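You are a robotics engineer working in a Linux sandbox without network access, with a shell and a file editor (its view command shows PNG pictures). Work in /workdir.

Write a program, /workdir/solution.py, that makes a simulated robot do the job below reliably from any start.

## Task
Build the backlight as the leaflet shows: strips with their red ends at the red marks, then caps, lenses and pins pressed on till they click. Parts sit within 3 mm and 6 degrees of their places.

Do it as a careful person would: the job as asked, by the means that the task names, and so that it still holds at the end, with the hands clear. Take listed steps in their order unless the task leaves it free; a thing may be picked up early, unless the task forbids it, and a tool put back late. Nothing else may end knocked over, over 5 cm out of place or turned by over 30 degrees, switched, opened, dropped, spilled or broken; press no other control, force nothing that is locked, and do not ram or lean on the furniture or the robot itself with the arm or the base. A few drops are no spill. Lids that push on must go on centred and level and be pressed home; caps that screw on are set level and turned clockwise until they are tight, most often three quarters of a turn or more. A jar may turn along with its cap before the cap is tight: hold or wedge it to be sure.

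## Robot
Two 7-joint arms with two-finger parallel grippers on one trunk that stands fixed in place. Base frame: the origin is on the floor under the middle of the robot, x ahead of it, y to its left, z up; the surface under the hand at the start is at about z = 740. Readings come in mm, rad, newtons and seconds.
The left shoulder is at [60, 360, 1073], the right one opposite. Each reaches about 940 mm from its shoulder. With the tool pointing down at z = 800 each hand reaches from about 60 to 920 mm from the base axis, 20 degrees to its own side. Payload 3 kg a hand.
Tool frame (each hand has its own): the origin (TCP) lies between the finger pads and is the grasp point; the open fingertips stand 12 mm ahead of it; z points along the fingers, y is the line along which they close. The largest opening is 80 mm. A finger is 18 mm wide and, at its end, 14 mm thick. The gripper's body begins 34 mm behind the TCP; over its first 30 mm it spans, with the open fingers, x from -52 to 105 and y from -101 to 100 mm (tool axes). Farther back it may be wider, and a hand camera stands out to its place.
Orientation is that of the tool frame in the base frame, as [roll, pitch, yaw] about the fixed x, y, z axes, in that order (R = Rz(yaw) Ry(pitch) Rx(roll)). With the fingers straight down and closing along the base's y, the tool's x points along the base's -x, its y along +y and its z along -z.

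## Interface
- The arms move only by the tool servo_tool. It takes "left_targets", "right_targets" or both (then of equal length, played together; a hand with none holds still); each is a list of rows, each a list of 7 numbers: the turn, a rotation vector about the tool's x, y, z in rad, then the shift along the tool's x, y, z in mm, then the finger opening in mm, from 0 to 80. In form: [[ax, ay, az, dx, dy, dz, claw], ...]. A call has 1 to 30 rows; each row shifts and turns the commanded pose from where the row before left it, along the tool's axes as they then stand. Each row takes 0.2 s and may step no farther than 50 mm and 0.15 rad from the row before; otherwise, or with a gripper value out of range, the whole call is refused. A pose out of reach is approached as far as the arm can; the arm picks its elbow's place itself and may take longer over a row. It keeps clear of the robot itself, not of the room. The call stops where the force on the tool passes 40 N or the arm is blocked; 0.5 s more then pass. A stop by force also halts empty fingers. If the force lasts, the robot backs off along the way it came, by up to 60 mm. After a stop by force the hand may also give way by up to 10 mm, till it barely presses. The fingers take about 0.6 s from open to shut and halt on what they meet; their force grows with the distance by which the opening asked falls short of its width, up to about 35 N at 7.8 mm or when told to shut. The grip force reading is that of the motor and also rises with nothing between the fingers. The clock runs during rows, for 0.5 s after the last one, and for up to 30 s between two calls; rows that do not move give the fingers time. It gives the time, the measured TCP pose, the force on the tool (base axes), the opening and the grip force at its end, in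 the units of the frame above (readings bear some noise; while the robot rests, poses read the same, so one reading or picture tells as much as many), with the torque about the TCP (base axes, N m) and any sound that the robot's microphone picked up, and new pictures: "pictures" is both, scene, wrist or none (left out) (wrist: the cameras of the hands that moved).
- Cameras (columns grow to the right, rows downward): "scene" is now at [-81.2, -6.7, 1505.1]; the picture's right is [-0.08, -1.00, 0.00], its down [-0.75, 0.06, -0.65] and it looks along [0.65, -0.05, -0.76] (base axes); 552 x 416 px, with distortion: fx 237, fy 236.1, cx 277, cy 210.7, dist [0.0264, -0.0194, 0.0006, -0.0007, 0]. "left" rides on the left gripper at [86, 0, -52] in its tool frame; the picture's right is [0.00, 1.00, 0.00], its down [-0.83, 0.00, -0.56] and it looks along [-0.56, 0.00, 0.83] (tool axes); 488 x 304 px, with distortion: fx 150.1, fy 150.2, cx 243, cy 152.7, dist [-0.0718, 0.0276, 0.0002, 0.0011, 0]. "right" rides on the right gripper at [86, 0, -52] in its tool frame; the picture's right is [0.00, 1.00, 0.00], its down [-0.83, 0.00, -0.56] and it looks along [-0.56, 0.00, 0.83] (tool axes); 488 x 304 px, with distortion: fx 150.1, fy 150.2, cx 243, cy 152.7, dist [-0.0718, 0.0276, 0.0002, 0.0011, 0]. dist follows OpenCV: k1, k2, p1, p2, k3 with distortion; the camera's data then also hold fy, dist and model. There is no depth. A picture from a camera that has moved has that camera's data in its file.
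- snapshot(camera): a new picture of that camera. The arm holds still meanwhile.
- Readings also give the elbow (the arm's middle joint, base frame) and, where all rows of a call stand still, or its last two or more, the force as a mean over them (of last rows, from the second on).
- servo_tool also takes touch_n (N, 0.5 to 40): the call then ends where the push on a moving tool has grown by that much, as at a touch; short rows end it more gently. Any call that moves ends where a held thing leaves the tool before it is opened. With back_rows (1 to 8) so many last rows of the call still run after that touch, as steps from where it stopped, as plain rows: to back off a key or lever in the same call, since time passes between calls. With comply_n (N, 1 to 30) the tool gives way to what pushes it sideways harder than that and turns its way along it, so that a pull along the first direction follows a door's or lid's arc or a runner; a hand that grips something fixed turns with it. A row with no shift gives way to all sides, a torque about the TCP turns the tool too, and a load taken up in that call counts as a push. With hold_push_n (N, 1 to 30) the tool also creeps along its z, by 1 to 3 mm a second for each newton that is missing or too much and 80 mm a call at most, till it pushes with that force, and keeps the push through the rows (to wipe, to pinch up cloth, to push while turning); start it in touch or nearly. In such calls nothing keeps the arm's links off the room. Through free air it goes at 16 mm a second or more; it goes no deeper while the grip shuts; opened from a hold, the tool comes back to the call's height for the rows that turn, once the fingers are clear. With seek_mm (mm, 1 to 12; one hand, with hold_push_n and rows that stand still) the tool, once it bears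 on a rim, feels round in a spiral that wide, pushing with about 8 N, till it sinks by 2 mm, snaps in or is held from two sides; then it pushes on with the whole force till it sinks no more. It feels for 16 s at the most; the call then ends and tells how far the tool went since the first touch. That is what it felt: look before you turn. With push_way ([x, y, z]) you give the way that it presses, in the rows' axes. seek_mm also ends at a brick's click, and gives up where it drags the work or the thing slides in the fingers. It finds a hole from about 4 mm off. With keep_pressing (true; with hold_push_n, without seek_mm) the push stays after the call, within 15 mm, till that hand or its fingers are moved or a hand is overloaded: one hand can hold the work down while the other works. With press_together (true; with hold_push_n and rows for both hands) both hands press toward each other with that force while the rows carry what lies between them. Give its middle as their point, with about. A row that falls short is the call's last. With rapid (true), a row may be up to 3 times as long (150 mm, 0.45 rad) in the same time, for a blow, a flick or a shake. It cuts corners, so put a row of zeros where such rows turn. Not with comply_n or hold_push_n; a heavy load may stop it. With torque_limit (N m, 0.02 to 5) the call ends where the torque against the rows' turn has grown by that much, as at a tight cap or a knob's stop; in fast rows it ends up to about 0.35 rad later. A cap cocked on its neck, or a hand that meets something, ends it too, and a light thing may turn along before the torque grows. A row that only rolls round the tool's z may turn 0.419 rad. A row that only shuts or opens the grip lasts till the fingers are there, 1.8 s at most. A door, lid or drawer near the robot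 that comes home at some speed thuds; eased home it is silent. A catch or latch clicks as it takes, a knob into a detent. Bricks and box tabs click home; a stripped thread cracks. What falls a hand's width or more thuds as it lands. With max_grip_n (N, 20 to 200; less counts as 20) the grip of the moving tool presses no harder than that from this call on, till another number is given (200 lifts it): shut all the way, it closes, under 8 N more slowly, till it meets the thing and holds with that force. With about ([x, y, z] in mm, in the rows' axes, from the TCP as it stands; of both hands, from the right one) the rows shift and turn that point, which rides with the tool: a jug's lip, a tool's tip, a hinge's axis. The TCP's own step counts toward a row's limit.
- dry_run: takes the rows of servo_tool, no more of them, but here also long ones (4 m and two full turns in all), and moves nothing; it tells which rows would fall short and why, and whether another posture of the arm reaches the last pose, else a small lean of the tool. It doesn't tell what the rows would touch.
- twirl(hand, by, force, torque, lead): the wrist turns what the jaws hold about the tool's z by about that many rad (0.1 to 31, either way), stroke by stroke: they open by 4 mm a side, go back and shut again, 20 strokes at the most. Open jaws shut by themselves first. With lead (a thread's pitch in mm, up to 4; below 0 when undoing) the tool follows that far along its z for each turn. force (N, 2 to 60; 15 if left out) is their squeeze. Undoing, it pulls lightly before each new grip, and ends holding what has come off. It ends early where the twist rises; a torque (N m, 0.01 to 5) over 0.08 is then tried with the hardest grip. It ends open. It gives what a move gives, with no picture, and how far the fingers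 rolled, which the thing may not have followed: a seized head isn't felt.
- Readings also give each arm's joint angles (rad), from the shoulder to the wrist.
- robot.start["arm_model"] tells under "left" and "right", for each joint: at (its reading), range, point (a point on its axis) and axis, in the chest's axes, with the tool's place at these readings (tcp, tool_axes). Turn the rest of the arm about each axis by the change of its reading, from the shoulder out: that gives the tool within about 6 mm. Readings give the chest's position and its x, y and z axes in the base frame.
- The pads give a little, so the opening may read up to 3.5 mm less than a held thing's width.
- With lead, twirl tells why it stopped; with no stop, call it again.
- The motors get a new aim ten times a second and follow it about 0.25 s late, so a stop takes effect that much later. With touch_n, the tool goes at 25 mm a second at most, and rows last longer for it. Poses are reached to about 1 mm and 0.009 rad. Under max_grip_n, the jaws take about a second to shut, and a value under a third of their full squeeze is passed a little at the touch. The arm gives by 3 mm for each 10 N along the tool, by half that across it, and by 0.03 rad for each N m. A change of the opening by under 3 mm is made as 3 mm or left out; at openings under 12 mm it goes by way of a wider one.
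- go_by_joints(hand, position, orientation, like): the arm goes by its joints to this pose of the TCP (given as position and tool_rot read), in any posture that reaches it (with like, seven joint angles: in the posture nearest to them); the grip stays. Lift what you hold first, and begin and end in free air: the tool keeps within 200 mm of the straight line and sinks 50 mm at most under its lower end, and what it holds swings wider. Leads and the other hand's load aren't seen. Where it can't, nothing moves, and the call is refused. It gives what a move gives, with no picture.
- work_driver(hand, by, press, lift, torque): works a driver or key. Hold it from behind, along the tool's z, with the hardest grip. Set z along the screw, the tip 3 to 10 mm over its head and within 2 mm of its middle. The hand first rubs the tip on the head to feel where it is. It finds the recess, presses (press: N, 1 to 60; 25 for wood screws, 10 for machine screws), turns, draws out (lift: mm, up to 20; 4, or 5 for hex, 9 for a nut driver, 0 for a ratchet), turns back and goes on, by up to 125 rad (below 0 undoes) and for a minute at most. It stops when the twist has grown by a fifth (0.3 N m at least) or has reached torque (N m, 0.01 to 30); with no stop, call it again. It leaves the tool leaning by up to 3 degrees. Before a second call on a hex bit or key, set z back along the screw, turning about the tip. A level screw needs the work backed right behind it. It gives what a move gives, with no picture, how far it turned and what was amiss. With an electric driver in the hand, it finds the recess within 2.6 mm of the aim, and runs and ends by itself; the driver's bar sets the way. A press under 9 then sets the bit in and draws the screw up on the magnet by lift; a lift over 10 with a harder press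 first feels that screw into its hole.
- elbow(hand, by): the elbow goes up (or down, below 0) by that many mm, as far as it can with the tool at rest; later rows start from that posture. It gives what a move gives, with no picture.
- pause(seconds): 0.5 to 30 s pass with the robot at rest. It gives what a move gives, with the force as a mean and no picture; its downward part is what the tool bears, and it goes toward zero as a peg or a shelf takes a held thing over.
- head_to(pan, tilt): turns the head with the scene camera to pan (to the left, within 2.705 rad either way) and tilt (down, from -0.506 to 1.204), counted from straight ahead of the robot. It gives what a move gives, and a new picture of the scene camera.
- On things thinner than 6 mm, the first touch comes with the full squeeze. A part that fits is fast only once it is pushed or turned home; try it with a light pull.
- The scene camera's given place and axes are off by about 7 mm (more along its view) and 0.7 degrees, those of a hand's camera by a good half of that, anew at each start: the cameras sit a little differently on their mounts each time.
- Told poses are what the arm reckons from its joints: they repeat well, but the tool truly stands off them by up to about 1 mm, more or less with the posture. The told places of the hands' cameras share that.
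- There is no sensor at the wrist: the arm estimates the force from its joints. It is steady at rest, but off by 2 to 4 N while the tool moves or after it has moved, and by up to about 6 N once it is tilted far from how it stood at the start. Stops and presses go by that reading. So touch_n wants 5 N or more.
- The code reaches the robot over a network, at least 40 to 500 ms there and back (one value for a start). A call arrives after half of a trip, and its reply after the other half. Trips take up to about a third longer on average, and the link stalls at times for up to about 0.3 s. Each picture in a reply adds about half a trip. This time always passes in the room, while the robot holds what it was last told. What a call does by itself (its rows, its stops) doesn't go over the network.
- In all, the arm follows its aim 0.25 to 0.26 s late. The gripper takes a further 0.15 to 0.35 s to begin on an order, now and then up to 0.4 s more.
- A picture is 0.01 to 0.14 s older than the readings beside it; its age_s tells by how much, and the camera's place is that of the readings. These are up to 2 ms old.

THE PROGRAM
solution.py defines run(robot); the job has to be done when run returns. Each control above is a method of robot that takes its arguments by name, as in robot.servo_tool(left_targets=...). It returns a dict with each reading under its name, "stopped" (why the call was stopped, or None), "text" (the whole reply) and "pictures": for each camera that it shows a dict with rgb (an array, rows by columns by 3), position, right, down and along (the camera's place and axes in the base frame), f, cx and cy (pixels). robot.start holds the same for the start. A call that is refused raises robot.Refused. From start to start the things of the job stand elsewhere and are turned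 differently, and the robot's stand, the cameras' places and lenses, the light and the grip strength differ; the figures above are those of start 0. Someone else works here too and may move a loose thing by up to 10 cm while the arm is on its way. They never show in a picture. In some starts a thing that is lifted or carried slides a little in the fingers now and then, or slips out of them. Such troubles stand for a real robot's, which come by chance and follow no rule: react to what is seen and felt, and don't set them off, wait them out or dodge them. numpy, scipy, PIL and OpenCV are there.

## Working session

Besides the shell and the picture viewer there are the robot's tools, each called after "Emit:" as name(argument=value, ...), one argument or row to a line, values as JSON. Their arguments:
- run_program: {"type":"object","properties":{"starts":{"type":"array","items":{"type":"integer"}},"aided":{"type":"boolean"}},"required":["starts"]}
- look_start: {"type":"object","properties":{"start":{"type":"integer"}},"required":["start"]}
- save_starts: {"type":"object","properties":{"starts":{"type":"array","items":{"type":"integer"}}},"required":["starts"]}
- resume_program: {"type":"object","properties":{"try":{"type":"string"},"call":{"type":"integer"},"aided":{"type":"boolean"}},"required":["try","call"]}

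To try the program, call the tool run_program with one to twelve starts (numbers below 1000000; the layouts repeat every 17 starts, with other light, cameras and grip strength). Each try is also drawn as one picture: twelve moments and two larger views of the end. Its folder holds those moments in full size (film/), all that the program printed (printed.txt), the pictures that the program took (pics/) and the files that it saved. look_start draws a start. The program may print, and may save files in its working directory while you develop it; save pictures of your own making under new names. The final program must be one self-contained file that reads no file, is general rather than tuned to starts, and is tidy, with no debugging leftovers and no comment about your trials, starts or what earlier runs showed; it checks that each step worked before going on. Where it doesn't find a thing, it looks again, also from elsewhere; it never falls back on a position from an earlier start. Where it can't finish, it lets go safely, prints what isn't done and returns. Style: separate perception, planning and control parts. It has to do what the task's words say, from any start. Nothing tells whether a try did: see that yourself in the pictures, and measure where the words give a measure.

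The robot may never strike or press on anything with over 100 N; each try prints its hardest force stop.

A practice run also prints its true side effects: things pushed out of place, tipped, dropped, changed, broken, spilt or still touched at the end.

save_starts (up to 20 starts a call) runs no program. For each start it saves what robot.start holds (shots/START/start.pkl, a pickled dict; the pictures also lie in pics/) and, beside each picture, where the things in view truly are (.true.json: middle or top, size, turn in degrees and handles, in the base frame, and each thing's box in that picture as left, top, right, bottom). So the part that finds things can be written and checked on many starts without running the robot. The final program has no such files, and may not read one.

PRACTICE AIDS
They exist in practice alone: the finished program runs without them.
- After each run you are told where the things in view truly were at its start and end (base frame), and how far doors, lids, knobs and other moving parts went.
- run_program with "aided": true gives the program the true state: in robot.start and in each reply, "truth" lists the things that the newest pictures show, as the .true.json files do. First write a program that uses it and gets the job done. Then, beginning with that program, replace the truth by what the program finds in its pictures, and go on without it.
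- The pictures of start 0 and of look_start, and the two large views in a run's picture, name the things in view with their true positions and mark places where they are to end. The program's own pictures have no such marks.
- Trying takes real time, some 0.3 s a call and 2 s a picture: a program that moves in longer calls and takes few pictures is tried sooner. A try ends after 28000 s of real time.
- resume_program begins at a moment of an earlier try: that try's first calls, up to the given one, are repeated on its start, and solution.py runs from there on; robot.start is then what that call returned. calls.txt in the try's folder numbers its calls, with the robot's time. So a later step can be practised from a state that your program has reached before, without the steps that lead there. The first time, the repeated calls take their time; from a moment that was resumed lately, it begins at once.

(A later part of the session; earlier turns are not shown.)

```bash
cd /workdir; cat src/b4_scene.py src/c1_reach.py src/c2_relief.py
```

```text
# =============================================================================
# Perception: what is known to be where
# =============================================================================

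class Relief:
    """The height of some things on the table, on a grid of 1 mm."""

    CORNER, SIZE = vec(100, -900), (1100, 1800)

    def __init__(self, table, pieces):
        """Each convex piece counts as high as its highest point."""
        self.table = table
        self.heights = np.full(self.SIZE[::-1], table, np.float32)
        self.widened = {}
        for points in sorted(pieces, key=lambda piece: piece[:, 2].max()):
            hull = cv2.convexHull(np.round(points[:, :2] - self.CORNER).astype(np.int32))
            cv2.fillConvexPoly(self.heights, hull, max(table, float(points[:, 2].max())))

    def under(self, points, room=0):
        """The greatest height within room of each point."""
        if room not in self.widened:
            disc = cv2.getStructuringElement(cv2.MORPH_ELLIPSE if room < 8 else cv2.MORPH_RECT, (2 * room + 1,) * 2)
            self.widened[room] = cv2.dilate(self.heights, disc)
        cells = np.clip(np.round(points[..., :2] - self.CORNER), 0, vec(*self.SIZE) - 1).astype(int)
        return self.widened[room][cells[..., 1], cells[..., 0]]

    def clears(self, points, room, headroom):
        return bool((points[:, 2] - self.under(points, room)).min() >= headroom)


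@dataclass(eq=False)
class Seat:
    """A place in the chassis for a strip (kind None) or a part: where its origin belongs."""
    kind: Kind
    point: np.ndarray
    filled: bool = False

    def __str__(self):
        return f"{self.kind.name if self.kind else 'strip'} at ({self.point[0]:.0f}, {self.point[1]:.0f})"


class Scene:
    """The things on the table as last seen, and which seats are filled."""

    def __init__(self):
        self.table = NOMINAL_TABLE
        self.furniture, self.strips, self.parts = {}, [], []
        self.bare_table = self.table_edge = self.half_turned = None
        self.seats = (
            [Seat(None, vec(0, y, LAID_STRIP_HEIGHT)) for y in RIB_ROWS]
            + [Seat(kind, vec(x, y, LAID_STRIP_HEIGHT + kind.half_height))
               for kind, xs in ((CAP, STRIP_HOLES), (LENS, DIODES)) for y in RIB_ROWS for x in xs]
            + [Seat(PIN, vec(x, y, SOCKET_HEIGHT + PIN.half_height)) for x, y in SOCKETS])

    @property
    def chassis(self):
        return self.furniture["chassis"]

    def open_seats(self, kind):
        return [seat for seat in self.seats if seat.kind is kind and not seat.filled]

    def loose(self, kind):
        return self.strips if kind is None else [part for part in self.parts if part.kind is kind]

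    def holes(self):
        """Where a pin can stand on its drum."""
        sockets = [self.chassis(seat.point) for seat in self.seats if seat.kind is PIN]
        return sockets + list(self.furniture["holder"](HOLDER_HOLES) if "holder" in self.furniture else [])

    def free_holes(self):
        return [hole for hole in self.holes() if not self.over_chassis(hole) and self.is_free(hole, PIN)]

    def is_free(self, point, kind, but=None):
        """Whether no loose part leaves too little room for one of that kind at a point."""
        return all(apart(point, part.centre) > part.kind.radius + kind.radius + 2.5
                   for part in self.parts if part is not but)

    def seat_under(self, part):
        """The open seat on which a part stands, or None."""
        return next((seat for seat in self.open_seats(part.kind)
                     if part.upright and apart(self.chassis(seat.point), part.centre) < 2.5), None)

    def forget(self, thing):
        self.strips = [strip for strip in self.strips if strip is not thing]
        self.parts = [part for part in self.parts if part is not thing]

    def pieces(self, without=None, parts=True):
        things = [(frame, PIECES[name]) for name, frame in self.furniture.items()]
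        things += [(self.chassis @ Frame(seat.point), seat.kind.pieces if seat.kind else STRIP_PIECES)
                   for seat in self.seats if seat.filled]
        things += [(strip, STRIP_PIECES) for strip in self.strips if strip is not without]
        things += [(part.frame, part.kind.pieces) for part in self.parts if parts and part is not without]
        return [frame(piece) for frame, pieces in things for piece in pieces]

    def ground(self):
        """What parts may rest on."""
        return Relief(self.table, self.pieces(parts=False))

    def survey(self, views):
        """Takes stock of everything from views that cover the table."""
        self.furniture.update(find_furniture(views, self.table))
        if "chassis" not in self.furniture:
            return
        if not any(seat.kind and seat.filled for seat in self.seats):
            self.sort_strips(find_strips(views, self.table))
        overview = Overview(views, self.table)
        green = cv2.medianBlur((overview.votes(is_table) > 0).astype(np.uint8), 7)
        inland = cv2.erode(green, np.ones((21, 21), np.uint8), borderValue=0) > 0
        self.bare_table = overview.points[::10, ::10][inland[::10, ::10]]
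        self.table_edge = cv2.convexHull(overview.points[inland][:, :2].astype(np.float32))
        unseen = [part for part in self.parts if not any(view.shows(part) for view in views)]
        self.parts = self.find_parts(views)
        self.parts += [part for part in unseen if all(apart(part.centre, other.centre) > 15 for other in self.parts)]

    def sort_strips(self, strips):
        """Tells the loose strips from those that still lie where they were laid."""
        laid = [seat for seat in self.seats if seat.kind is None and seat.filled]
        self.strips = [strip for strip in strips if all(self.strip_error(strip, seat) > 4.5 for seat in laid)]
        for seat in laid:
            seat.filled = any(self.strip_error(strip, seat) <= 4.5 for strip in strips)

    def strip_error(self, strip, seat):
        """How far a strip's holes are from the feet of a seat's studs."""
        holes = np.array([(x, 0, 0) for x in STRIP_HOLES])
        return abs(strip(holes) - self.chassis(seat.point + holes)).max()

    def buried(self, strip):
        """Whether some other loose strip lies over a strip's place."""
        others = [other(piece) for other in self.strips if other is not strip for piece in STRIP_PIECES]
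        face = strip(grid(np.arange(-STRIP_HALF[0], STRIP_HALF[0], 3), (-STRIP_HALF[1], 0, STRIP_HALF[1])))
        return bool((Relief(self.table, others).under(face) > face[..., 2] + 0.5).any())

    def over_chassis(self, points, margin=0.0):
        return (abs(self.chassis.inverse()(points)[..., :2]) < vec(*CHASSIS_HALF) + margin).all(-1)

    def inland(self, point):
        """How far a point lies from the table's edge."""
        return cv2.pointPolygonTest(self.table_edge, point[:2].tolist(), True) + 40

    def spots(self, view, ground):
        """Guesses at the blue and the pale parts in one view."""
        leaflet = [self.furniture["leaflet"](piece * (1, 1.1, 1)) for piece in PIECES["leaflet"]
                   if "leaflet" in self.furniture]
        pale = [self.chassis(slab(CHASSIS_HALF, WALL_HEIGHT))] + [
            strip(slab(vec(*STRIP_HALF) + 3, PLUG_HEIGHT)) for strip in self.strips]
        rays = view.rays
        heights = self.table + vec(0.5, 5, 10, 15, 19, 25, 60, 120, 190, 250)
        samples = np.array([view.at_height(rays, height) for height in heights if height < view.camera.origin[2]])
        free = view.sees(samples[0], border=1)
        for kind, test, screens in ((CAP, is_blue, leaflet), (LENS, is_pale, leaflet + pale)):
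            screened = (Relief(self.table, screens).under(samples, 2) > samples[..., 2]).any(0)
            for ray, pixels in view.blobs(test, rays, free & ~screened):
                path = view.at_height(ray, self.table + np.arange(40.0, 3, -1)[:, None])
                centre = path[np.argmax(path[:, 2] <= ground.under(path) + 5.5)]
                area = pixels * (np.linalg.norm(centre - view.camera.origin) / view.focal[0]) ** 2
                if pixels > 3 and 35 < area < 1500 and self.inland(centre) > 5:
                    yield Part(kind, centre)

    def strays(self, view):
        """Guesses at pale parts that have fallen into the chassis, as far as a view looks down into it."""
        eye = view.camera.origin
        if not self.open_seats(CAP) and self.over_chassis(eye, eye[2] - self.table):
            for spot in self.backdrop(view).spots():
                if self.over_chassis(spot, -6) and unit(eye - spot)[2] > 0.72:
                    yield Part(LENS, spot)

    def review(self, view, centre, radius):
        """Brings the loose parts round a point up to date."""
        def covered(part):
            return apart(part.centre, centre) < radius and view.shows(part)

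        found = self.find_parts([view], covered)
        self.parts = found + [part for part in self.parts if not covered(part)
                              and not any(self.shows_same(view, new, part) for new in found)]

    def find_parts(self, views, wanted=lambda guess: True):
        """The loose parts that the views show, each as told by the view that shows it best."""
        ground = self.ground()
        guesses = [(view, guess) for view in views for guess in (*self.spots(view, ground), *self.strays(view))
                   if wanted(guess)]
        guesses.sort(key=lambda pair: np.sum((pair[0].camera.origin - pair[1].centre) ** 2 * (3, 3, 1)))
        known = [Part(seat.kind, self.chassis(seat.point)) for seat in self.seats if seat.kind and seat.filled]
        parts = []
        for view, guess in guesses:
            if not any(self.shows_same(view, guess, other) for other in known + parts):
                part = self.settle(self.identify([view], guess, 7), ground)
                if part.quality > 0.52 and not any(self.shows_same(view, part, other) for other in known + parts):
                    parts.append(part)
        return parts

    def identify(self, views, guess, scope):
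        """What the views show within scope of a guess, as a sighting for each."""
        near = self.over_chassis(guess.centre, 20)
        patches = [Patch(view, guess, scope, self.backdrop(view) if near else None) for view in views]
        return best_sightings(patches, guess)

    def backdrop(self, view):
        if view.backdrop is None:
            details = CHASSIS_DETAILS + [piece + seat.point for seat in self.seats if seat.filled
                                         for piece in (seat.kind.pieces if seat.kind else [PLUG_PIECE])]
            details += [DIODE_PIECE + seat.point - LENS.half_height * UP
                        for seat in self.open_seats(LENS) if not self.shows_filled(view, seat)]
            details += [block((STRIP_HOLES[1], STRIP_HALF[0] + 1), (y - STRIP_HALF[1], y + STRIP_HALF[1]),
                              LAID_STRIP_HEIGHT, FLOOR_HEIGHT) for y in RIB_ROWS if not self.open_seats(CAP)]
            view.backdrop = Backdrop(view, self.chassis_in(view) or self.chassis, details)
        return view.backdrop

    @staticmethod
    def shows_same(view, part, other):
        offset = np.cross(other.centre - part.centre, unit(part.centre - view.camera.origin))
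        return (part.kind is CAP) == (other.kind is CAP) and np.linalg.norm(offset) < other.kind.radius + 6

    def settle(self, sightings, ground):
        """The part that the sightings show, at the height that suits what it rests on."""
        part = sightings[0].part
        centre = triangulate(sightings, part.centre[2], 5.0)
        supports = np.unique(ground.under(centre + np.vstack([ring(3, 0, 8), ring(0, 0, 1)])))
        on_its_peg = part.kind is PIN and part.upright and all(apart(hole, centre) > 7 for hole in self.holes())
        height = min(supports + (-PEG_TIP[2] if on_its_peg else part.clearance), key=lambda z: abs(z - centre[2]))
        crossing = min(a.ray @ b.ray for a in sightings for b in sightings) < np.cos(20 * DEG)
        doubt = 5.0 if crossing and abs(height - centre[2]) > 3 else 0.6
        quality = np.mean([sighting.part.quality for sighting in sightings])
        return self.as_remembered(replace(part, centre=triangulate(sightings, height, doubt), quality=quality))

    def as_remembered(self, part):
        """A part on its side looks much alike from both ends, so one that was just stood there keeps its facing."""
        known = self.half_turned
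        if (known and known.kind is part.kind and apart(known.centre, part.centre) < 20
                and known.frame.axis @ part.frame.axis < -0.8):
            return replace(part, yaw=part.yaw + np.pi, tilt=np.pi - part.tilt)
        return part

    def chassis_features(self, eye):
        """The outline of all that is fixed in the chassis by now."""
        laid = [seat.point for seat in self.seats if seat.kind is None and seat.filled]
        covers = [seat for seat in self.seats if seat.kind and seat.filled]
        bare_rows = [y for y in RIB_ROWS if all(point[1] != y for point in laid)]
        strip, rim = strip_outline(), rim_outline(eye)
        steep = unit(eye - rim.points)[:, 2] > 0.5
        outline = Outline.join([chassis_outline(eye, bare_rows), rim.where(steep)]
                               + [over_the_wall(replace(strip, points=strip.points + point), eye) for point in laid])
        for seat in covers:
            outline = outline.where(np.linalg.norm((outline.points - seat.point)[:, :2], axis=1) > 7)
        drums = [Outline.silhouette([seat.kind.drum + seat.point], eye, BLUE if seat.kind is CAP else ANY, spacing=2.5)
                 for seat in covers if seat.kind is not PIN]
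        return Outline.join([outline] + [over_the_wall(drum, eye) for drum in drums])

    def agreement(self, view, chassis):
        """How well a view bears out a place of the chassis, lengthwise or crosswise, whichever is less."""
        outline = self.chassis_features(chassis.inverse()(view.camera.origin))
        visible, found, _, offsets = view.find_edges(chassis(outline.points), outline, chassis.axes, 2)
        hits, lengthwise = found & (abs(offsets) < 0.9), abs(outline.tangents[:, 0]) > 0.8
        return min(hits[some].sum() / (visible[some].sum() + 4) for some in (lengthwise, ~lengthwise))

    def chassis_in(self, view, scope=6):
        """The chassis' frame as a view shows it, or None if it is not within about scope of where it was."""
        steps = np.arange(-scope, scope + 1, 6)
        shifts = sorted(grid(steps, steps).reshape(-1, 3), key=np.linalg.norm)
        best, found = 0.42, None
        for shift in shifts:
            frame, _ = fit_level([view], self.chassis_features, self.chassis @ Frame(shift), (2, 2, 0.7, 0.01),
                                 (6, 4, 2, 2))
            agreement = self.agreement(view, frame)
            if agreement > best:
                best, found = agreement, frame
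            if best > 0.55:
                break
        return found

    def track_chassis(self, view, scope=6):
        """Follows the chassis as it creeps; returns what chassis_in does."""
        frame = self.chassis_in(view, scope)
        if frame:
            self.furniture["chassis"] = Frame.level((*frame.origin[:2], self.table), frame.yaw)
        return frame

    def shows_filled(self, view, seat):
        """Whether a seat is seen to hold its part, or None if the view can't tell."""
        if seat.kind is None:
            strip = fit_strip([view], self.chassis @ Frame(seat.point), (2, 2, 3, 0.02, 0.03, 0.01))
            return strip is not None and self.strip_error(strip, seat) < 3
        top = self.chassis(seat.point + seat.kind.half_height * UP)
        if not view.sees(top + ring(12, 0, 6)).all():
            return None
        if seat.kind is CAP:
            return is_blue(view.colours(top + ring(2.5, 0, 8))).mean() > 0.7
        if seat.kind is PIN:
            return is_beige(view.colours(top + ring(4.5, 0, 12))).mean() > 0.5
        return find_diode(view, self.chassis(seat.point + DIODE_IN_LENS)) is None

    @staticmethod
    def locate(view, chassis, seat):
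        """Where a seat is, or None if it is covered; strips have some play, so a lens goes by its diode."""
        diode = chassis(seat.point + DIODE_IN_LENS)
        if seat.kind is not LENS or not view.sees(diode + ring(6, 0, 8)).all():
            return chassis(seat.point)
        seen = find_diode(view, diode)
        return None if seen is None else seen - DIODE_IN_LENS


# =============================================================================
# Planning
# =============================================================================

class Reach:
    """An arm's kinematics with the elbow up, as far as planning needs them."""

    UPPER_ARM, FOREARM, FOREARM_KINK = 326.6, 392.8, 12.1 * DEG
    WRIST_TO_TCP, WRIST_OFFSET = 207.0, 88.0
    SPAN = (270.0, 711.0)
    ROLL = (-3.45, 1.88)

    def __init__(self, start, side):
        self.mirror = 1 if side == "left" else -1
        self.shoulder = vec(*start["chest position"]) + start["arm_model"][side]["point"][0]

    def outward(self, point):
        return bearing(point - self.shoulder)

    def swivel(self, tool, elbow):
        """How far the elbow has swung away from its highest place."""
        arm = unit(tool.origin - self.WRIST_TO_TCP * tool.axis - self.shoulder)
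        aside = unit(np.cross(UP, arm))
        return abs(np.arctan2((elbow - self.shoulder) @ aside, (elbow - self.shoulder) @ np.cross(arm, aside)))

    def wound(self, point, yaw):
        """The winding of a yaw that the wrist can have at that point."""
        middle = self.outward(point) + self.mirror * sum(self.ROLL) / 2
        return middle + wrap(yaw - middle)

    def within(self, pose, farthest, nearest=0.0):
        """The pose moved toward the shoulder or away from it until it lies between those radii."""
        radius = apart(pose.position, self.shoulder)
        return pose.moved((np.clip(radius, nearest, farthest) - radius) * heading(self.outward(pose.position)))

    def strain(self, pose, slack=0.0):
        """0 for an easy pose, rising toward the arm's limits, and infinite beyond them.

        The limits keep a margin, which a slack of 1 uses up.
        """
        tool = pose.frame
        flange = tool.origin - self.WRIST_TO_TCP * tool.axis - self.shoulder
        forearm = unit(flange)
        for _ in range(4):
            offset = unit(forearm - (forearm @ tool.axis) * tool.axis)
            wrist = flange - self.WRIST_OFFSET * offset
            span = np.linalg.norm(wrist)
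            sag = np.arccos(np.clip((self.FOREARM ** 2 + span ** 2 - self.UPPER_ARM ** 2)
                                    / (2 * self.FOREARM * span), -1, 1))
            pitch = np.arcsin(wrist[2] / span) - sag - self.FOREARM_KINK
            forearm = np.cos(pitch) * heading(bearing(wrist)) + np.sin(pitch) * UP
        bend = np.arccos(forearm @ tool.axis)
        twist = abs(wrap(np.arctan2(offset @ np.cross(UP, heading(bearing(wrist))), offset @ heading(bearing(wrist)))))
        winding = pose.yaw - bearing(wrist)
        roll = self.mirror * (winding + wrap(bearing(-offset @ tool.axes) - winding))
        if not (self.SPAN[0] - 10 * slack < span < self.SPAN[1] + 7 * slack
                and self.ROLL[0] - 0.15 * slack < roll < self.ROLL[1] + 0.15 * slack
                and bend > (12 - 4 * slack) * DEG and twist < (82 + 6 * slack) * DEG):
            return np.inf
        return (max(0, span - 670) / 40) ** 2 + max(0, 30 * DEG - bend) / (10 * DEG) + max(0, twist - 1.0) / 0.3


def skin(low, high, spacing):
    """Points on the surface of a box."""
    axes = [np.linspace(a, b, int(np.ceil((b - a) / spacing)) + 1) for a, b in zip(low, high)]
    points = np.stack(np.meshgrid(*axes), -1).reshape(-1, 3)
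    return points[((points == low) | (points == high)).any(1)]


@functools.lru_cache
def finger_points(opening):
    return np.vstack([skin(low, high, 2.0 if high[2] > 0 else 4.0) for low, high in finger_boxes(opening)])


BODY_POINTS = np.vstack(
    [skin(*PALM_BOX, 7.0), skin((-52, -22, -70), (-32, 22, -44.5), 6.0)]
    + [np.linspace((x, -23, z), (x, 23, z), 8) for a, b in zip(CAMERA_PROFILE, CAMERA_PROFILE[1:])
       for x, z in np.linspace(a, b, 6)]
    + [ring(62, z, 24) for z in range(-100, -300, -20)])


def tip_height(grip, lean):
    """How far the lowest corner of the fingertips lies above a point of the tool."""
    return (grip[2] - FINGER_TIP) * np.cos(lean) + grip[0] * np.sin(lean) - FINGER_HALF_WIDTH * abs(np.sin(lean))


def pad_margin(points):
    """How far inside the pads' rim points of the tool lie."""
    return np.minimum(FINGER_HALF_WIDTH - abs(points[:, 0]), FINGER_TIP - points[:, 2])


def crowding(relief, pose, opening, width=None):
    """0 where the gripper has plenty of room, more where it has less, infinite where it would touch.

    With width, the fingers must also be free to shut that far.
    """
    tool = pose.frame
    body = tool(BODY_POINTS)
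    below = relief.under(body, 7)
    if (body[:, 2] - below >= np.where(below > relief.table + 1, 5, 2)).all() and (
            width is None or relief.clears(tool(finger_points(width + 2)), 0, 0.4)):
        fingers = tool(finger_points(opening))
        for penalty, room in ((0.0, 5), (1.0, 3), (2.5, 2), (5.0, 1)):
            if relief.clears(fingers, room, 0.4):
                return penalty
    return np.inf


def cheapest(candidates, further_cost):
    """The best of some (cost, item) pairs, where further_cost(item) is slow and never negative."""
    best = (np.inf, None)
    for cost, item in sorted(candidates, key=lambda pair: pair[0]):
        if cost >= best[0]:
            break
        best = min(best, (cost + further_cost(item), item), key=lambda pair: pair[0])
    return best
```

```bash
cd /workdir; cat src/c3_planner.py
```

```text
@dataclass
class Transfer:
    """How a thing is taken, how the tool will lean at the put, and whether that is at a seat.

    hold is the thing's frame in the tool's; spare is how much deeper than pick
    the fingers should go if they find room.
    """
    side: str
    pick: Pose
    hold: Frame
    width: float
    opening: float
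    put_lean: float
    seating: bool = True
    spare: float = 0.0


@dataclass
class Drag:
    """At start, a fingertip of a hand with that opening stands on a part; it then draws the part along by shift."""
    side: str
    opening: float
    start: Pose
    shift: np.ndarray


class Planner:
    """Chooses poses and routes that the arms can reach and that touch nothing."""

    YAWS = np.arange(0, 360, 15) * DEG
    LEAN_RANGE = (-50 * DEG, 35 * DEG)
    LEAN_OVER_HOLDER = 41 * DEG
    MILD_LEANS = (0, -10, 10, -20, 20, -30, 30)
    STEEP_LEANS = (35, -40, -50)
    TRAVEL_HEIGHT = 46.0
    EASY_REACH = 780.0
    DETOUR_COST = 5.0
    PARKING = vec(380, 520, 220)
    STATIONS = ((690, 420), (660, 120), (420, 120), (430, 420))

    def __init__(self, scene, arms, without=None):
        self.scene, self.arms, self.without = scene, arms, without
        self.relief = Relief(scene.table, scene.pieces(without))
        self._hole_costs = {}

    def _turn_cost(self, side, yaw):
        pose = self.arms[side].pose
        return 0.2 * abs(yaw - pose.yaw) + (apart(pose.position, self.parking(side).position) < 20)

    def _pose(self, side, grip, target, yaw, lean):
        return Pose.placing(grip, target, self.arms[side].reach.wound(target, yaw), lean)

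    def _effort(self, side, pose, opening, width=None):
        reach = self.arms[side].reach
        strain = reach.strain(pose)
        across = (-reach.mirror * pose.frame([(0, 0, 0), (0, 0, -250)])[:, 1]).max()
        trespass = max(0.0, across - 120) / 100 + max(0.0, across - 280) / 20
        return strain + trespass + crowding(self.relief, pose, opening, width) if np.isfinite(strain) else strain

    # Ways and views

    def route(self, side, goal, load):
        """A safe way from where an arm stands to the goal, with load's points in its hand, or None."""
        arm = self.arms[side]
        points = np.vstack([BODY_POINTS, finger_points(round(arm.opening))[::3], load])

        def lifted(pose):
            return pose.raised(max(0.0, self.scene.table + self.TRAVEL_HEIGHT - pose.frame(points)[:, 2].min()))

        def safe(way):
            steps = [step for a, b in zip(way, way[1:]) for step in a.steps_to(b, 15, 0.1)]
            return all(arm.reach.strain(step, 1) < np.inf and self.relief.clears(step.frame(points), 6, 1.5)
                       for step in steps)

        ends = [lifted(arm.pose), lifted(goal)]
        selections = (slice(0, 4), slice(0, 3), slice(1, 4), slice(1, 3))
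        limits = ((900,), (640,), (540, 500), (450,))
        for selection, radii, leaning, rise in itertools.product(selections, limits, (1, 0), (0, 70, 160)):
            first, last = (arm.reach.within(end, *radii).raised(rise) for end in ends)
            vias = [first, lifted(replace(first, lean=leaning * first.lean)),
                    lifted(replace(last, lean=leaning * last.lean)), last]
            way = [ends[0], *vias[selection], ends[1]]
            if safe(way):
                return way + [goal]
        return None

    def parking(self, side):
        """Where an arm is out of the other one's way."""
        return Pose(self.PARKING * (1, self.arms[side].reach.mirror, 1) + self.scene.table * UP, 0.0)

    def stations(self, side, turn):
        """Poses that overlook an arm's half of the table; each turn has other ones."""
        mirror = self.arms[side].reach.mirror
        shift, yaw = (55 * heading(2.4 * turn), 25 * DEG * np.sin(2 * turn)) if turn else (np.zeros(3), 0.0)
        poses = [self._pose(side, CAMERA, vec(x, mirror * y, self.scene.table + 280) + shift, mirror * yaw, -18 * DEG)
                 for x, y in self.STATIONS]
        choices = [[self.arms[side].reach.within(pose, radius) for radius in (900, 680, 640, 600)] for pose in poses]
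        usable = [[pose for pose in choice if self._effort(side, pose, 40) < np.inf] for choice in choices]
        return [choice[0] for choice in usable if choice]

    def look(self, side, target, distance, slant=0.0, yaws=YAWS):
        """The cost and the pose of a clear view of a point, from about that distance and angle off the vertical."""
        def ray(yaw, off):
            return heading(yaw) * np.sin(slant + off) - UP * np.cos(slant + off)

        def pose(yaw, off, aside, length):
            return self._pose(side, CAMERA, target - length * ray(yaw, off), yaw, slant + off + aside - CAMERA_TILT)

        def further_cost(choice):
            sight_line = target - np.arange(22, choice[3], 3)[:, None] * ray(*choice[:2])
            return self._effort(side, pose(*choice).raised(-12), 40) if self.relief.clears(sight_line, 3, 0) else np.inf

        candidates = [(self._turn_cost(side, self.arms[side].reach.wound(target, yaw)) + abs(off) / 8
                       + abs(aside - 12) / 20 + further * 4, (yaw, off * DEG, aside * DEG, distance * (1 + further)))
                      for yaw in yaws for off in (0, -12, 12, 24, 36) for aside in (0, 12, 24)
                      for further in (0, 0.2, 0.5)]
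        cost, choice = cheapest(candidates, further_cost)
        return cost, choice and pose(*choice)

    def calibration_looks(self, side):
        """Views of the chassis from several sides and distances."""
        chassis, reach = self.scene.chassis, self.arms[side].reach
        looks = [self.look(side, chassis((x, 0, FLOOR_HEIGHT)), distance, slant * DEG,
                           reach.outward(chassis.origin) + (reach.mirror * turn + vec(0, -15, 15)) * DEG)
                 for x, distance, slant, turn in ((0, 270, 4, 0), (-70, 170, 0, 45), (-70, 150, 24, 0),
                                                  (40, 170, 0, -30), (-60, 170, 0, -90))]
        return [pose for _, pose in looks if pose]

    def bench(self, near, room=45):
        """Free places on the table, each with a cost for its distance and for being close to the edge."""
        places = self.scene.bare_table * (1, 1, 0) + self.scene.table * UP
        places = places[self.relief.under(places, room) < self.scene.table + 1]
        return [(apart(place, near) / 120 + max(0, 120 - self.scene.inland(place)) / 40, place) for place in places]

    def probe(self, side):
        """A pose in which the shut fingertips would just touch a free place on the table, or None."""
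        reach = self.arms[side].reach
        poses = [(cost, Pose(place + FINGER_TIP * UP, reach.outward(place)))
                 for cost, place in self.bench(self.scene.chassis.origin, 60)]
        return cheapest(poses, lambda pose: self._effort(side, pose.raised(1), 0))[1]

    # Strips

    @staticmethod
    def _strip_grips():
        """The cost of each way of holding a strip, with its frame in the tool's, its width and the bite it lacks."""
        for turn, lean in itertools.product(vec(0, 180, 90, -90) * DEG, vec(0, -10, 10, -20, 20) * DEG):
            across = abs(np.sin(turn)) < 0.5
            if across:
                for offset, spare in itertools.product((0, -18, 18, -45, 45, -64, 64, -100, 100, 125), (0, 1.5, 3)):
                    tool = Pose(vec(offset, 0, 7.5 + spare), turn, lean)
                    yield (abs(lean) * 7 + abs(offset) / 30 + spare ** 2 * (0.6 + abs(offset) / 60),
                           tool.frame.inverse(), 2 * STRIP_HALF[1], spare)
            for spare in (0, 2):
                tool = Pose.placing(FINGER_TIP * UP, vec(PLUG[0], 0, 1 + spare + FINGER_HALF_WIDTH * abs(np.sin(lean))),
                                    turn, lean)
                yield (abs(lean) * 14 + 6 + spare, tool.frame.inverse(),
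                       2 * PLUG_HALF_WIDTH if across else PLUG_SPAN[1] - PLUG_SPAN[0], spare)

    def strip_transfer(self, strip):
        """The best way to take a strip, by its edges or its plug, that is to be laid on a bare rib, or None."""
        def further_cost(choice):
            side, hold, width, opening, _ = choice
            effort = self._effort(side, self.laying(side, hold, strip), opening, width)
            return effort + self.rib(side, hold, width)[0] if np.isfinite(effort) else effort

        _, choice = cheapest([(cost + gap_cost, (side, hold, width, width + 2 * gap, spare))
                              for side in self.arms for cost, hold, width, spare in self._strip_grips()
                              for gap_cost, gap in ((0, 7), (2, 3.5))], further_cost)
        if choice is None:
            return None
        side, hold, width, opening, spare = choice
        pick = self.laying(side, hold, strip)
        return Transfer(side, pick, hold, width, opening, pick.lean, spare=spare)

    def laying(self, side, hold, place):
        """The pose that brings a strip, held like that, to a place, as nearly as a level closing line allows."""
        tool = place @ hold.inverse()
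        pose = Pose.near(tool, self.arms[side].reach.wound(tool.origin, bearing(tool.axes[:, 1]) - np.pi / 2))
        grip = hold.inverse()(FINGER_TIP * UP) * (1, 0, 0)
        return Pose.placing(hold(grip), place(grip), pose.yaw, pose.lean)

    def rib(self, side, hold, width):
        """The cost of the best bare rib for a strip held like that, and its seat with the tool's pose.

        Far ribs come first, so that no strip is carried over a laid one.
        """
        chassis, rack = self.scene.chassis, self.scene.furniture.get("rack", self.scene.chassis)
        face = grid(np.arange(-STRIP_HALF[0], STRIP_HALF[0], 3), (-STRIP_HALF[1] - 2, STRIP_HALF[1] + 2), 0)
        seats = sorted((seat for seat in self.scene.open_seats(None)
                        if self.relief.clears(chassis(seat.point + face.reshape(-1, 3)), 0, 1)),
                       key=lambda seat: -apart(chassis(seat.point), rack.origin))
        candidates = [(0.5 * rank, (seat, self.laying(side, hold, chassis @ Frame(seat.point))))
                      for rank, seat in enumerate(seats)]
        return cheapest(candidates, lambda pair: 1.5 * self._effort(side, pair[1], width + 6, width))

    # Caps, lenses and pins

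    def part_transfer(self, part):
        """The best way to bring a part to a seat, or else one step nearer to that, or None.

        What lies in the chassis is hard to make out, so it is not seated straight away.
        """
        doubtful = part.upright and self.scene.over_chassis(part.centre)
        cost, transfer = (np.inf, None) if doubtful else self._transfer(part, True)
        if cost > self.DETOUR_COST:
            detour_cost, detour = self._transfer(part, False)
            if detour:
                detour_cost += self.place(detour.side, part, detour.hold, detour.put_lean)[0]
            if detour_cost + self.DETOUR_COST < cost:
                return detour
        return transfer

    def _handlings(self, part, advance):
        """The cost, yaw, pick lean and put lean of each way of handling a part.

        To advance is to seat an upright part, to stand up a lying one and to
        lay down an inverted one; else the part is only moved to a better place.
        """
        level = part.upright or part.inverted
        if part.upright or not advance:
            for yaw, lean in itertools.product(self.YAWS, self.MILD_LEANS + (() if advance else self.STEEP_LEANS)):
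                skew = 0.0 if level else 3 * abs(np.sin(2 * yaw)) + 2 * abs(np.sin(yaw))
                yield abs(lean) / 8 + skew, yaw + part.yaw * (not level), lean * DEG, lean * DEG
            return
        turns = (itertools.product(self.YAWS, (np.pi / 2, -np.pi / 2)) if level
                 else [(part.yaw, part.tilt), (part.yaw + np.pi, -part.tilt)])
        low, high = self.LEAN_RANGE
        for (yaw, turn), lean in itertools.product(turns, np.linspace(low, high, 18)):
            put_lean = np.clip(lean + turn, low, self.LEAN_OVER_HOLDER if part.kind is PIN else high)
            short = abs(lean + turn - put_lean) / DEG
            if short < (6 if part.kind is PIN else 11):
                yield short / 4 + abs(lean + put_lean) / (30 * DEG), yaw, lean, put_lean

    @staticmethod
    def _grips(part, yaw, lean, put_lean, seating):
        """The cost of some points of the tool at which a part's centre may be held, each with the width gripped."""
        turn = Frame(axes=Pose(np.zeros(3), yaw, lean).frame.axes.T @ part.frame.axes)
        hoops = turn(part.kind.hoops)
        put = Part.at(part.kind, Pose(np.zeros(3), 0, put_lean).frame @ turn)
        grips = []
        for x in (0, -1.5, 1.5, -3, 3, -5, 5, -7, 7):
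            points = hoops[abs(hoops[:, 0] + x) < FINGER_HALF_WIDTH + 1]
            low, high = points[:, 1].min(), points[:, 1].max()
            contacts = [points[abs(points[:, 1] - extreme) < 0.13] for extreme in (low, high)]
            column = []
            for z in np.arange(6, 15, 0.5):
                grip = vec(x, -(low + high) / 2, z)
                bite = min(pad_margin(grip + contact).max() for contact in contacts)
                room = part.clearance + tip_height(grip, lean)
                drop = max(0.0, 0.5 - put.clearance - tip_height(grip, put_lean))
                if bite > 1.8 and room > (1.3 if seating else 0.45) and drop < 5:
                    cost = (0.6 * max(0, 5 + 1.5 * seating - bite) + max(0, 3.5 - bite) + 0.03 * x * x
                            + 0.1 * abs(room - 3) + 0.6 * max(0, 1.5 - room) + 0.4 * drop + max(0, drop - 3.8))
                    column.append((cost, grip, round(high - low)))
            grips += [min(column, key=lambda entry: entry[0]), column[-1]] if column else []
        return grips

    def _transfer(self, part, advance):
        seating = advance and part.upright
        level = part.upright or part.inverted
        grips = functools.lru_cache(None)(lambda *angles: self._grips(part, *angles, seating))
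        seat_cost = functools.lru_cache(None)(lambda side, lean, *grip: self.seat(side, part.kind, vec(*grip), lean)[0])
        candidates = []
        for side, (cost, yaw, lean, put_lean) in itertools.product(self.arms, self._handlings(part, advance)):
            rough = self._pose(side, vec(0, 0, 10), part.centre, yaw, lean)
            if np.isfinite(self.arms[side].reach.strain(rough, 1)):
                if advance and part.kind is PIN and not seating:
                    cost += self._hole_cost(side, put_lean)
                candidates += [(cost + grip_cost + gap_cost + self._turn_cost(side, rough.yaw),
                                (side, yaw, lean, put_lean, grip, width, width + 2 * gap))
                               for grip_cost, grip, width in grips(0.0 if level else yaw, lean, put_lean)
                               for gap_cost, gap in ((0, 6), (1, 4), (3, 2.5))]

        def further_cost(choice):
            side, yaw, lean, put_lean, grip, width, opening = choice
            effort = self._effort(side, self._pose(side, grip, part.centre, yaw, lean), opening, width)
            return effort + seat_cost(side, put_lean, *grip) if seating and np.isfinite(effort) else effort

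        cost, choice = cheapest(candidates, further_cost)
        if choice is None:
            return cost, None
        side, yaw, lean, put_lean, grip, width, opening = choice
        pick = self._pose(side, grip, part.centre, yaw, lean)
        return cost, Transfer(side, pick, pick.frame.inverse() @ part.frame, width, opening, put_lean, seating)

    def _shifts(self, part, tried):
        """The cost of each free way to draw a part to a roomy place within easy reach, other than those tried."""
        floor, hoops = part.centre[2] - part.clearance, part.frame(part.kind.hoops)
        grip, yaws = (FINGER_TIP + 1 - part.clearance) * UP, self.scene.chassis.yaw + self.YAWS
        openings = [round(np.ptp(hoops @ heading(yaw + np.pi / 2))) + 14 for yaw in yaws[:12]]
        for direction, length in itertools.product(yaws, (10, 18, 28, 40, 60)):
            path = part.centre + np.arange(4, length + 1, 2)[:, None] * heading(direction)
            if self.relief.under(path, round(part.kind.radius - 2)).max() < floor + 2.5:
                room = min(crowding(self.relief, Pose.placing(grip, path[-1], yaw), opening)
                           for yaw, opening in zip(yaws, openings))
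                distance = min(apart(path[-1], arm.reach.shoulder) for arm in self.arms.values())
                yield (min(room + length / 15, 12 - length / 15) + max(0, distance - self.EASY_REACH) / 5
                       + 4 * sum(apart(path[-1], point) < 8 for point in tried), path[-1] - part.centre)

    def _touches(self, part):
        """The cost of each way to set a fingertip on top of a part, with the side, the opening and the pose."""
        top = part.centre + part.clearance * UP
        fingers = [(abs(y) / 6, 0, y) for y in (0, -9, 9, -14, 14)] + [
            (3, 80, sign * (80 + FINGER_THICKNESS) / 2) for sign in (-1, 1)]
        spots = [(abs(ahead) / 6, 0, ahead) for ahead in (0, -5, 5, -9, 9)] + [
            (abs(lean) / 8 + 8 * share, lean, -np.sign(lean) * share * part.kind.radius)
            for lean in (-20, 20, -30, 30, *self.STEEP_LEANS) for share in (0, 0.5)]
        for side, yaw, (finger_cost, opening, y), (spot_cost, lean, ahead) in itertools.product(
                self.arms, self.scene.chassis.yaw + self.YAWS, fingers, spots):
            edge = vec(np.sign(lean) * (FINGER_HALF_WIDTH - 1), y, FINGER_TIP)
            pose = self._pose(side, edge, top + ahead * heading(yaw), yaw, lean * DEG)
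            effort = self._effort(side, pose, opening)
            if np.isfinite(effort):
                yield finger_cost + spot_cost + effort, side, opening, pose

    def drag(self, part, tried):
        """The best way to draw a part to where the fingers can get round it, or None."""
        def further_cost(drag):
            steps = drag.start.steps_to(drag.start.moved(drag.shift), 6, 1)
            return max(self._effort(drag.side, step, drag.opening) for step in steps)

        pairs = itertools.product(self._touches(part), self._shifts(part, tried))
        candidates = [(cost + shift_cost, Drag(*touch, shift)) for (cost, *touch), (shift_cost, shift) in pairs]
        return cheapest(candidates, further_cost)[1]

    def _effort_over(self, side, place, yaw, lean):
        """A rough measure for handling a part at a place."""
        return self._effort(side, self._pose(side, FINGER_TIP * UP, place + 8 * UP, yaw, lean), 30)

    def _hole_cost(self, side, lean):
        if (side, lean) not in self._hole_costs:
            efforts = [self._effort_over(side, hole, yaw, lean)
                       for hole in self.scene.free_holes() for yaw in self.YAWS]
            self._hole_costs[side, lean] = min(efforts, default=np.inf)
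        return self._hole_costs[side, lean]

    def seat(self, side, kind, grip, lean, seats=None):
        """The cost of the best open seat for a part held like that, and that seat with the tool's pose."""
        chassis = self.scene.chassis
        seats = seats or [seat for seat in self.scene.open_seats(kind)
                          if self.scene.is_free(chassis(seat.point), kind, self.without)]
        candidates = []
        for seat, yaw in itertools.product(seats, self.YAWS):
            pose = self._pose(side, grip, chassis(seat.point), yaw, lean)
            poor_view = (abs(chassis.inverse()(pose.frame(CAMERA))[:2]) - (90, 50)).clip(0).sum() / 60
            candidates.append((poor_view + self._turn_cost(side, pose.yaw), (seat, pose)))
        return cheapest(candidates, lambda pair: 1.5 * self._effort(side, pair[1], round(2 * kind.radius + 8)))

    def over_seat(self, side, seat):
        """A pose with the fingertips on top of a seat's part, or None."""
        choices = [self.seat(side, seat.kind, (FINGER_TIP + seat.kind.half_height) * UP, lean * DEG, [seat])[1]
                   for lean in (0, 15, -15)]
        return next((choice[1] for choice in choices if choice), None)

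    def pressing(self, side, top):
        """A pose, turned like the arm's and as upright as may be, with the fingertips' lowest edge on a point."""
        def leaning(lean):
            edge = vec(np.clip(lean / (5 * DEG), -1, 1) * (FINGER_HALF_WIDTH - 1), 0, FINGER_TIP)
            return Pose.placing(edge, top, arm.pose.yaw, lean)

        arm = self.arms[side]
        return min((leaning(share * arm.pose.lean) for share in (1, 0.5, 0)),
                   key=lambda pose: arm.reach.strain(pose.raised(15)) + abs(pose.lean) / (5 * DEG))

    def place(self, side, part, hold, lean):
        """The cost of the place from which a part is best taken on, and that place with the tool's pose.

        An upright pin goes into a hole of the holder, all else onto the table.
        """
        put = Part.at(part.kind, Pose(np.zeros(3), 0, lean).frame @ hold)
        height = max(put.clearance, 0.5 - tip_height(hold.origin, lean))
        places = ([(0.0, hole) for hole in self.scene.free_holes()] if part.kind is PIN and put.upright
                  else self.bench(part.centre))
        low, high = self.LEAN_RANGE

        @functools.lru_cache(None)
        def onward_cost(taker, next_lean):
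            if put.upright:
                cramped = 15 + apart(self.arms[taker].reach.shoulder, self.scene.chassis.origin) / 100
                return min(cramped, *(self.seat(taker, part.kind, z * UP, next_lean)[0] + z - 10 for z in (10, 12)))
            return self._hole_cost(taker, self.LEAN_OVER_HOLDER if next_lean < 0 else low) if part.kind is PIN else 0.0

        @functools.lru_cache(None)
        def next_cost(index, top_toward):
            if put.upright:
                ways = itertools.product(self.YAWS[::3], vec(0, -10, 20, -20) * DEG)
            elif put.inverted:
                ways = itertools.product(self.YAWS[::3], (low, high))
            else:
                ways = [(top_toward, low), (top_toward + np.pi, high)]
            return min(onward_cost(taker, way[1]) + self._effort_over(taker, places[index][1], *way)
                       + 2 * (taker != side) for way in ways for taker in self.arms)

        def pose_at(index, yaw):
            pose = self._pose(side, hold.origin, places[index][1] + height * UP, yaw, lean)
            if part.kind is PIN and put.upright:
                return pose.moved((places[index][1] - (pose.frame @ hold)(PEG_TIP)) * (1, 1, 0))
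            return pose

        def further_cost(choice):
            index, yaw = choice
            effort = self._effort(side, pose_at(index, yaw), 32)
            top_toward = 0.0 if put.upright or put.inverted else yaw + put.yaw
            return effort + next_cost(index, top_toward) if np.isfinite(effort) else effort

        candidates = [(cost + 0.5 * self._turn_cost(side, self.arms[side].reach.wound(place, yaw)), (index, yaw))
                      for index, (cost, place) in enumerate(places) for yaw in self.YAWS]
        cost, choice = cheapest(candidates, further_cost)
        return cost, choice and (places[choice[0]][1], pose_at(*choice))
```

```bash
cd /workdir; cat src/d_arm.py
```

```text
# =============================================================================
# Control
# =============================================================================

class Setback(Exception):
    """A step did not work; the job takes stock and tries again."""


# A picture that can't be made sense of counts as a setback, too.
TROUBLES = (Setback, ValueError, LookupError, cv2.error)


@dataclass(frozen=True)
class Fitting:
    """How a load is felt into its place, in tries that lie stride apart.

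    It has found the way in once force has sunk it to entry above the place,
    or by give below a touch close to that.  push then presses it home.
    """
    entry: float
    force: float
    stride: float
    give: float = np.inf
    push: float = 0.0


ON_STUDS = Fitting(2.0, 9, 0.9)
IN_HOLDER = Fitting(3.3, 5, 1.4)
ON_SEAT = {CAP: Fitting(3.0, 13, 1.2, push=27), LENS: Fitting(2.2, 13, 1.2, push=27),
           PIN: Fitting(4.8, 14, 1.2, give=0.45, push=21)}


@dataclass
class Load:
    """What a hand holds: a strip (part None) or a part, with its frame in the tool's."""
    part: Part
    hold: Frame
    transfer: Transfer

    @property
    def points(self):
        return self.hold(np.vstack(self.part.kind.pieces if self.part else STRIP_PIECES))


class Arm:
    """One arm: turns routes of poses into rows and keeps its latest readings."""

    LONGEST_ROW = 47.0
    WIDEST_TURN = 0.14
    SETTLING_ROWS = 3
    PRESS_STEP, GIVE_SIDEWAYS, OUTWARD_CREEP = 2.0, 0.08, 0.08
    SEARCH = ((0, 0), (1, 0), (-1, 0), (0, 1), (0, -1), (2, 0), (-2, 0), (1, 1), (-1, -1), (1, -1), (-1, 1))

    def __init__(self, robot, side):
        self.robot, self.side = robot, side
        self.optics, self.reach = Optics(), Reach(robot.start, side)
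        self.reading = robot.start
        self.claw = min(self.opening, 80.0)
        self.load = None
        self.clicked = False
        self._start_afresh()

    @property
    def tool(self):
        turn = Rotation.from_euler("xyz", self.reading[f"{self.side}_tool_rot"])
        return Frame(self.reading[f"{self.side}_position"], turn.as_matrix())

    @property
    def opening(self):
        return float(self.reading[f"{self.side}_opening"])

    @property
    def force(self):
        return vec(*self.reading[f"{self.side}_contact_force"])

    @property
    def stands(self):
        """Where the tool is, as against where it was sent."""
        return Pose.near(self.tool, self.pose.yaw)

    @property
    def load_points(self):
        return self.load.points if self.load else np.zeros((0, 3))

    def _start_afresh(self):
        """After a stop, the next rows start from where the tool stands."""
        self.aim = self.tool
        roll = self.reach.mirror * self.reading[f"{self.side}_joint angles"][6]
        self.pose = Pose.near(self.aim, self.reach.outward(self.aim.origin) + roll)

    def _order(self, control, **arguments):
        try:
            self.reading = control(**arguments)
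        except self.robot.Refused as refusal:
            self._start_afresh()
            raise Setback(f"an order to the {self.side} arm was refused: {refusal}") from refusal

    def move(self, *route, claw=None, pace=LONGEST_ROW, rest=0, pictures=None, **options):
        """Follows the route and then rests for some rows; returns why it stopped, or None."""
        self.claw = self.claw if claw is None else float(np.clip(claw, 0, 80))
        steps, here = [], self.pose
        for goal in route:
            if not np.allclose([*goal.position, goal.yaw, goal.lean], [*here.position, here.yaw, here.lean],
                               rtol=0, atol=1e-4):
                steps += here.steps_to(goal, pace, self.WIDEST_TURN)
                here = goal
        steps += [None] * max(rest, not steps)
        for first in range(0, len(steps), 30):
            rows = []
            for pose in steps[first:first + 30]:
                row = Frame() if pose is None else self.aim.inverse() @ pose.frame
                rows.append([*Rotation.from_matrix(row.axes).as_rotvec().tolist(), *row.origin.tolist(), self.claw])
                if pose is not None:
                    self.aim, self.pose = pose.frame, pose
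            if pictures and first + 30 >= len(steps):
                options["pictures"] = pictures
            self._order(self.robot.servo_tool, **{f"{self.side}_targets": rows}, **options)
            stopped = self.reading["stopped"] or ("out of reach" if "out of reach" in self.reading["text"] else None)
            heard = str(self.reading.get("heard"))
            self.clicked = (self.clicked or "snap" in heard or "click" in heard) and "pop" not in heard
            if stopped:
                self._start_afresh()
            if self.load and self.opening < 3:
                self.load = None
                raise Setback(f"the {self.side} hand lost its load")
            if stopped:
                return stopped
        return None

    def travel(self, route, **options):
        """Follows a route through free air and makes sure that the tool has arrived."""
        for _ in range(3):
            if len(route) > 1 and self.reach.swivel(self.tool, self.reading[f"{self.side}_elbow"]) > 25 * DEG:
                self._order(self.robot.elbow, hand=self.side, by=300)
            stopped = self.move(*route, rest=self.SETTLING_ROWS, **options)
            if stopped and stopped != "out of reach":
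                raise Setback(f"the {self.side} arm stopped on its way: {stopped}")
            miss = route[-1].frame.inverse() @ self.tool
            if np.linalg.norm(miss.origin) < 2.5 and Rotation.from_matrix(miss.axes).magnitude() < 0.025:
                return
            if np.linalg.norm(miss.origin) > 25:
                break
            self.move(rest=self.SETTLING_ROWS)
            self._start_afresh()
            route = route[-1:]
        raise Setback(f"the {self.side} arm did not arrive")

    def look(self, route, **options):
        """Follows a route and returns the hand camera's view from its end."""
        self.travel(route, pictures="wrist", **options)
        pictures = self.reading["pictures"]
        if self.side not in pictures:
            pictures = self.robot.snapshot(camera=self.side)["pictures"]
        return View(pictures[self.side], self.optics, self.tool, self.opening, self.load_points)

    def rise(self, height):
        """Goes straight up, out of any touch."""
        self.move(self.pose.raised(height), pace=20, rest=self.SETTLING_ROWS)
        self._start_afresh()

    def lower(self, goal, beyond=0.0, pace=4.0):
        """Goes down to the goal, or that far beyond it, unless it touches first.

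        The way is corrected by what the tool now stands off its aim, and ends
        in a straight descent.  Returns how far above the goal the tool ends.
        """
        stands = self.stands
        aim = Pose(goal.position + self.pose.position - stands.position,
                   goal.yaw + self.pose.yaw - stands.yaw, goal.lean + self.pose.lean - stands.lean)
        above = aim.raised(0.7 * max(0.0, self.pose.position[2] - aim.position[2]))
        stopped = self.move(above, aim.raised(-beyond), pace=pace, rest=1, touch_n=6)
        # The force reading drifts while the tool moves, so an early stop is tried once more.
        if stopped and self.height_over(goal) > 3:
            self.move(self.pose.raised(-self.height_over(goal) - beyond), pace=0.75 * pace, rest=1, touch_n=6)
        return self.height_over(goal)

    def height_over(self, pose):
        return self.tool.origin[2] - pose.position[2]

    def take(self, part, transfer):
        """From above the pick, goes down and shuts the fingers on a part or a strip."""
        if self.lower(transfer.pick, transfer.spare) > 2:
            raise Setback("the fingers met something on their way down")
        hold = Frame(self.tool.inverse()(transfer.pick.position) * (1, 0, 1)) @ transfer.hold
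        self.move(claw=0, rest=2)
        if not (transfer.width - 4.5 if transfer.seating else 3) < self.opening < transfer.width + 1:
            self.release(transfer.opening)
            raise Setback("the fingers did not find what was seen")
        self.load = Load(part, hold, transfer)

    def release(self, opening):
        self.load = None
        self.move(claw=opening, rest=1)
        self.rise(30)

    def press(self, force, floor):
        """From a touch, presses straight down until it clicks, the push has that force or the tool is at floor.

        The arm tends outward as it presses, so it is held back and gives way to what it feels from the side.
        """
        inward = -self.OUTWARD_CREEP * heading(self.reach.outward(self.pose.position))
        for _ in range(14):
            if self.clicked or self.force[2] >= force or self.height_over(floor) < 0:
                return
            aside = self.GIVE_SIDEWAYS * self.force * (1, 1, 0)
            if self.move(self.pose.moved(self.PRESS_STEP * (inward - UP) + aside)):
                return

    def ease_off(self):
        """Takes back the push."""
        self.move(self.stands, pace=8, rest=1)

    def drag(self, start, shift):
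        """From above start, sets a fingertip on a part and draws it along."""
        self.lower(start, beyond=4)
        self.move(self.pose.moved(shift), pace=4, rest=1, hold_push_n=6, push_way=(-UP @ self.aim.axes).tolist())
        self.rise(30)

    def feel_in(self, put, fitting):
        """Sets the load down at put and round about it; returns the pose at which it went in, or None."""
        self.clicked = False
        for x, y in self.SEARCH:
            goal = put.moved(fitting.stride * rotation(0, 0, put.yaw) @ vec(x, y, 0))
            touch = min(self.lower(goal, beyond=1), fitting.entry + 2)
            sunk = goal.raised(max(fitting.entry, touch - fitting.give))
            self.press(fitting.force, sunk)
            if self.clicked or self.height_over(sunk) < 0:
                return goal
            self.ease_off()
            self.rise(6)
        return None
```

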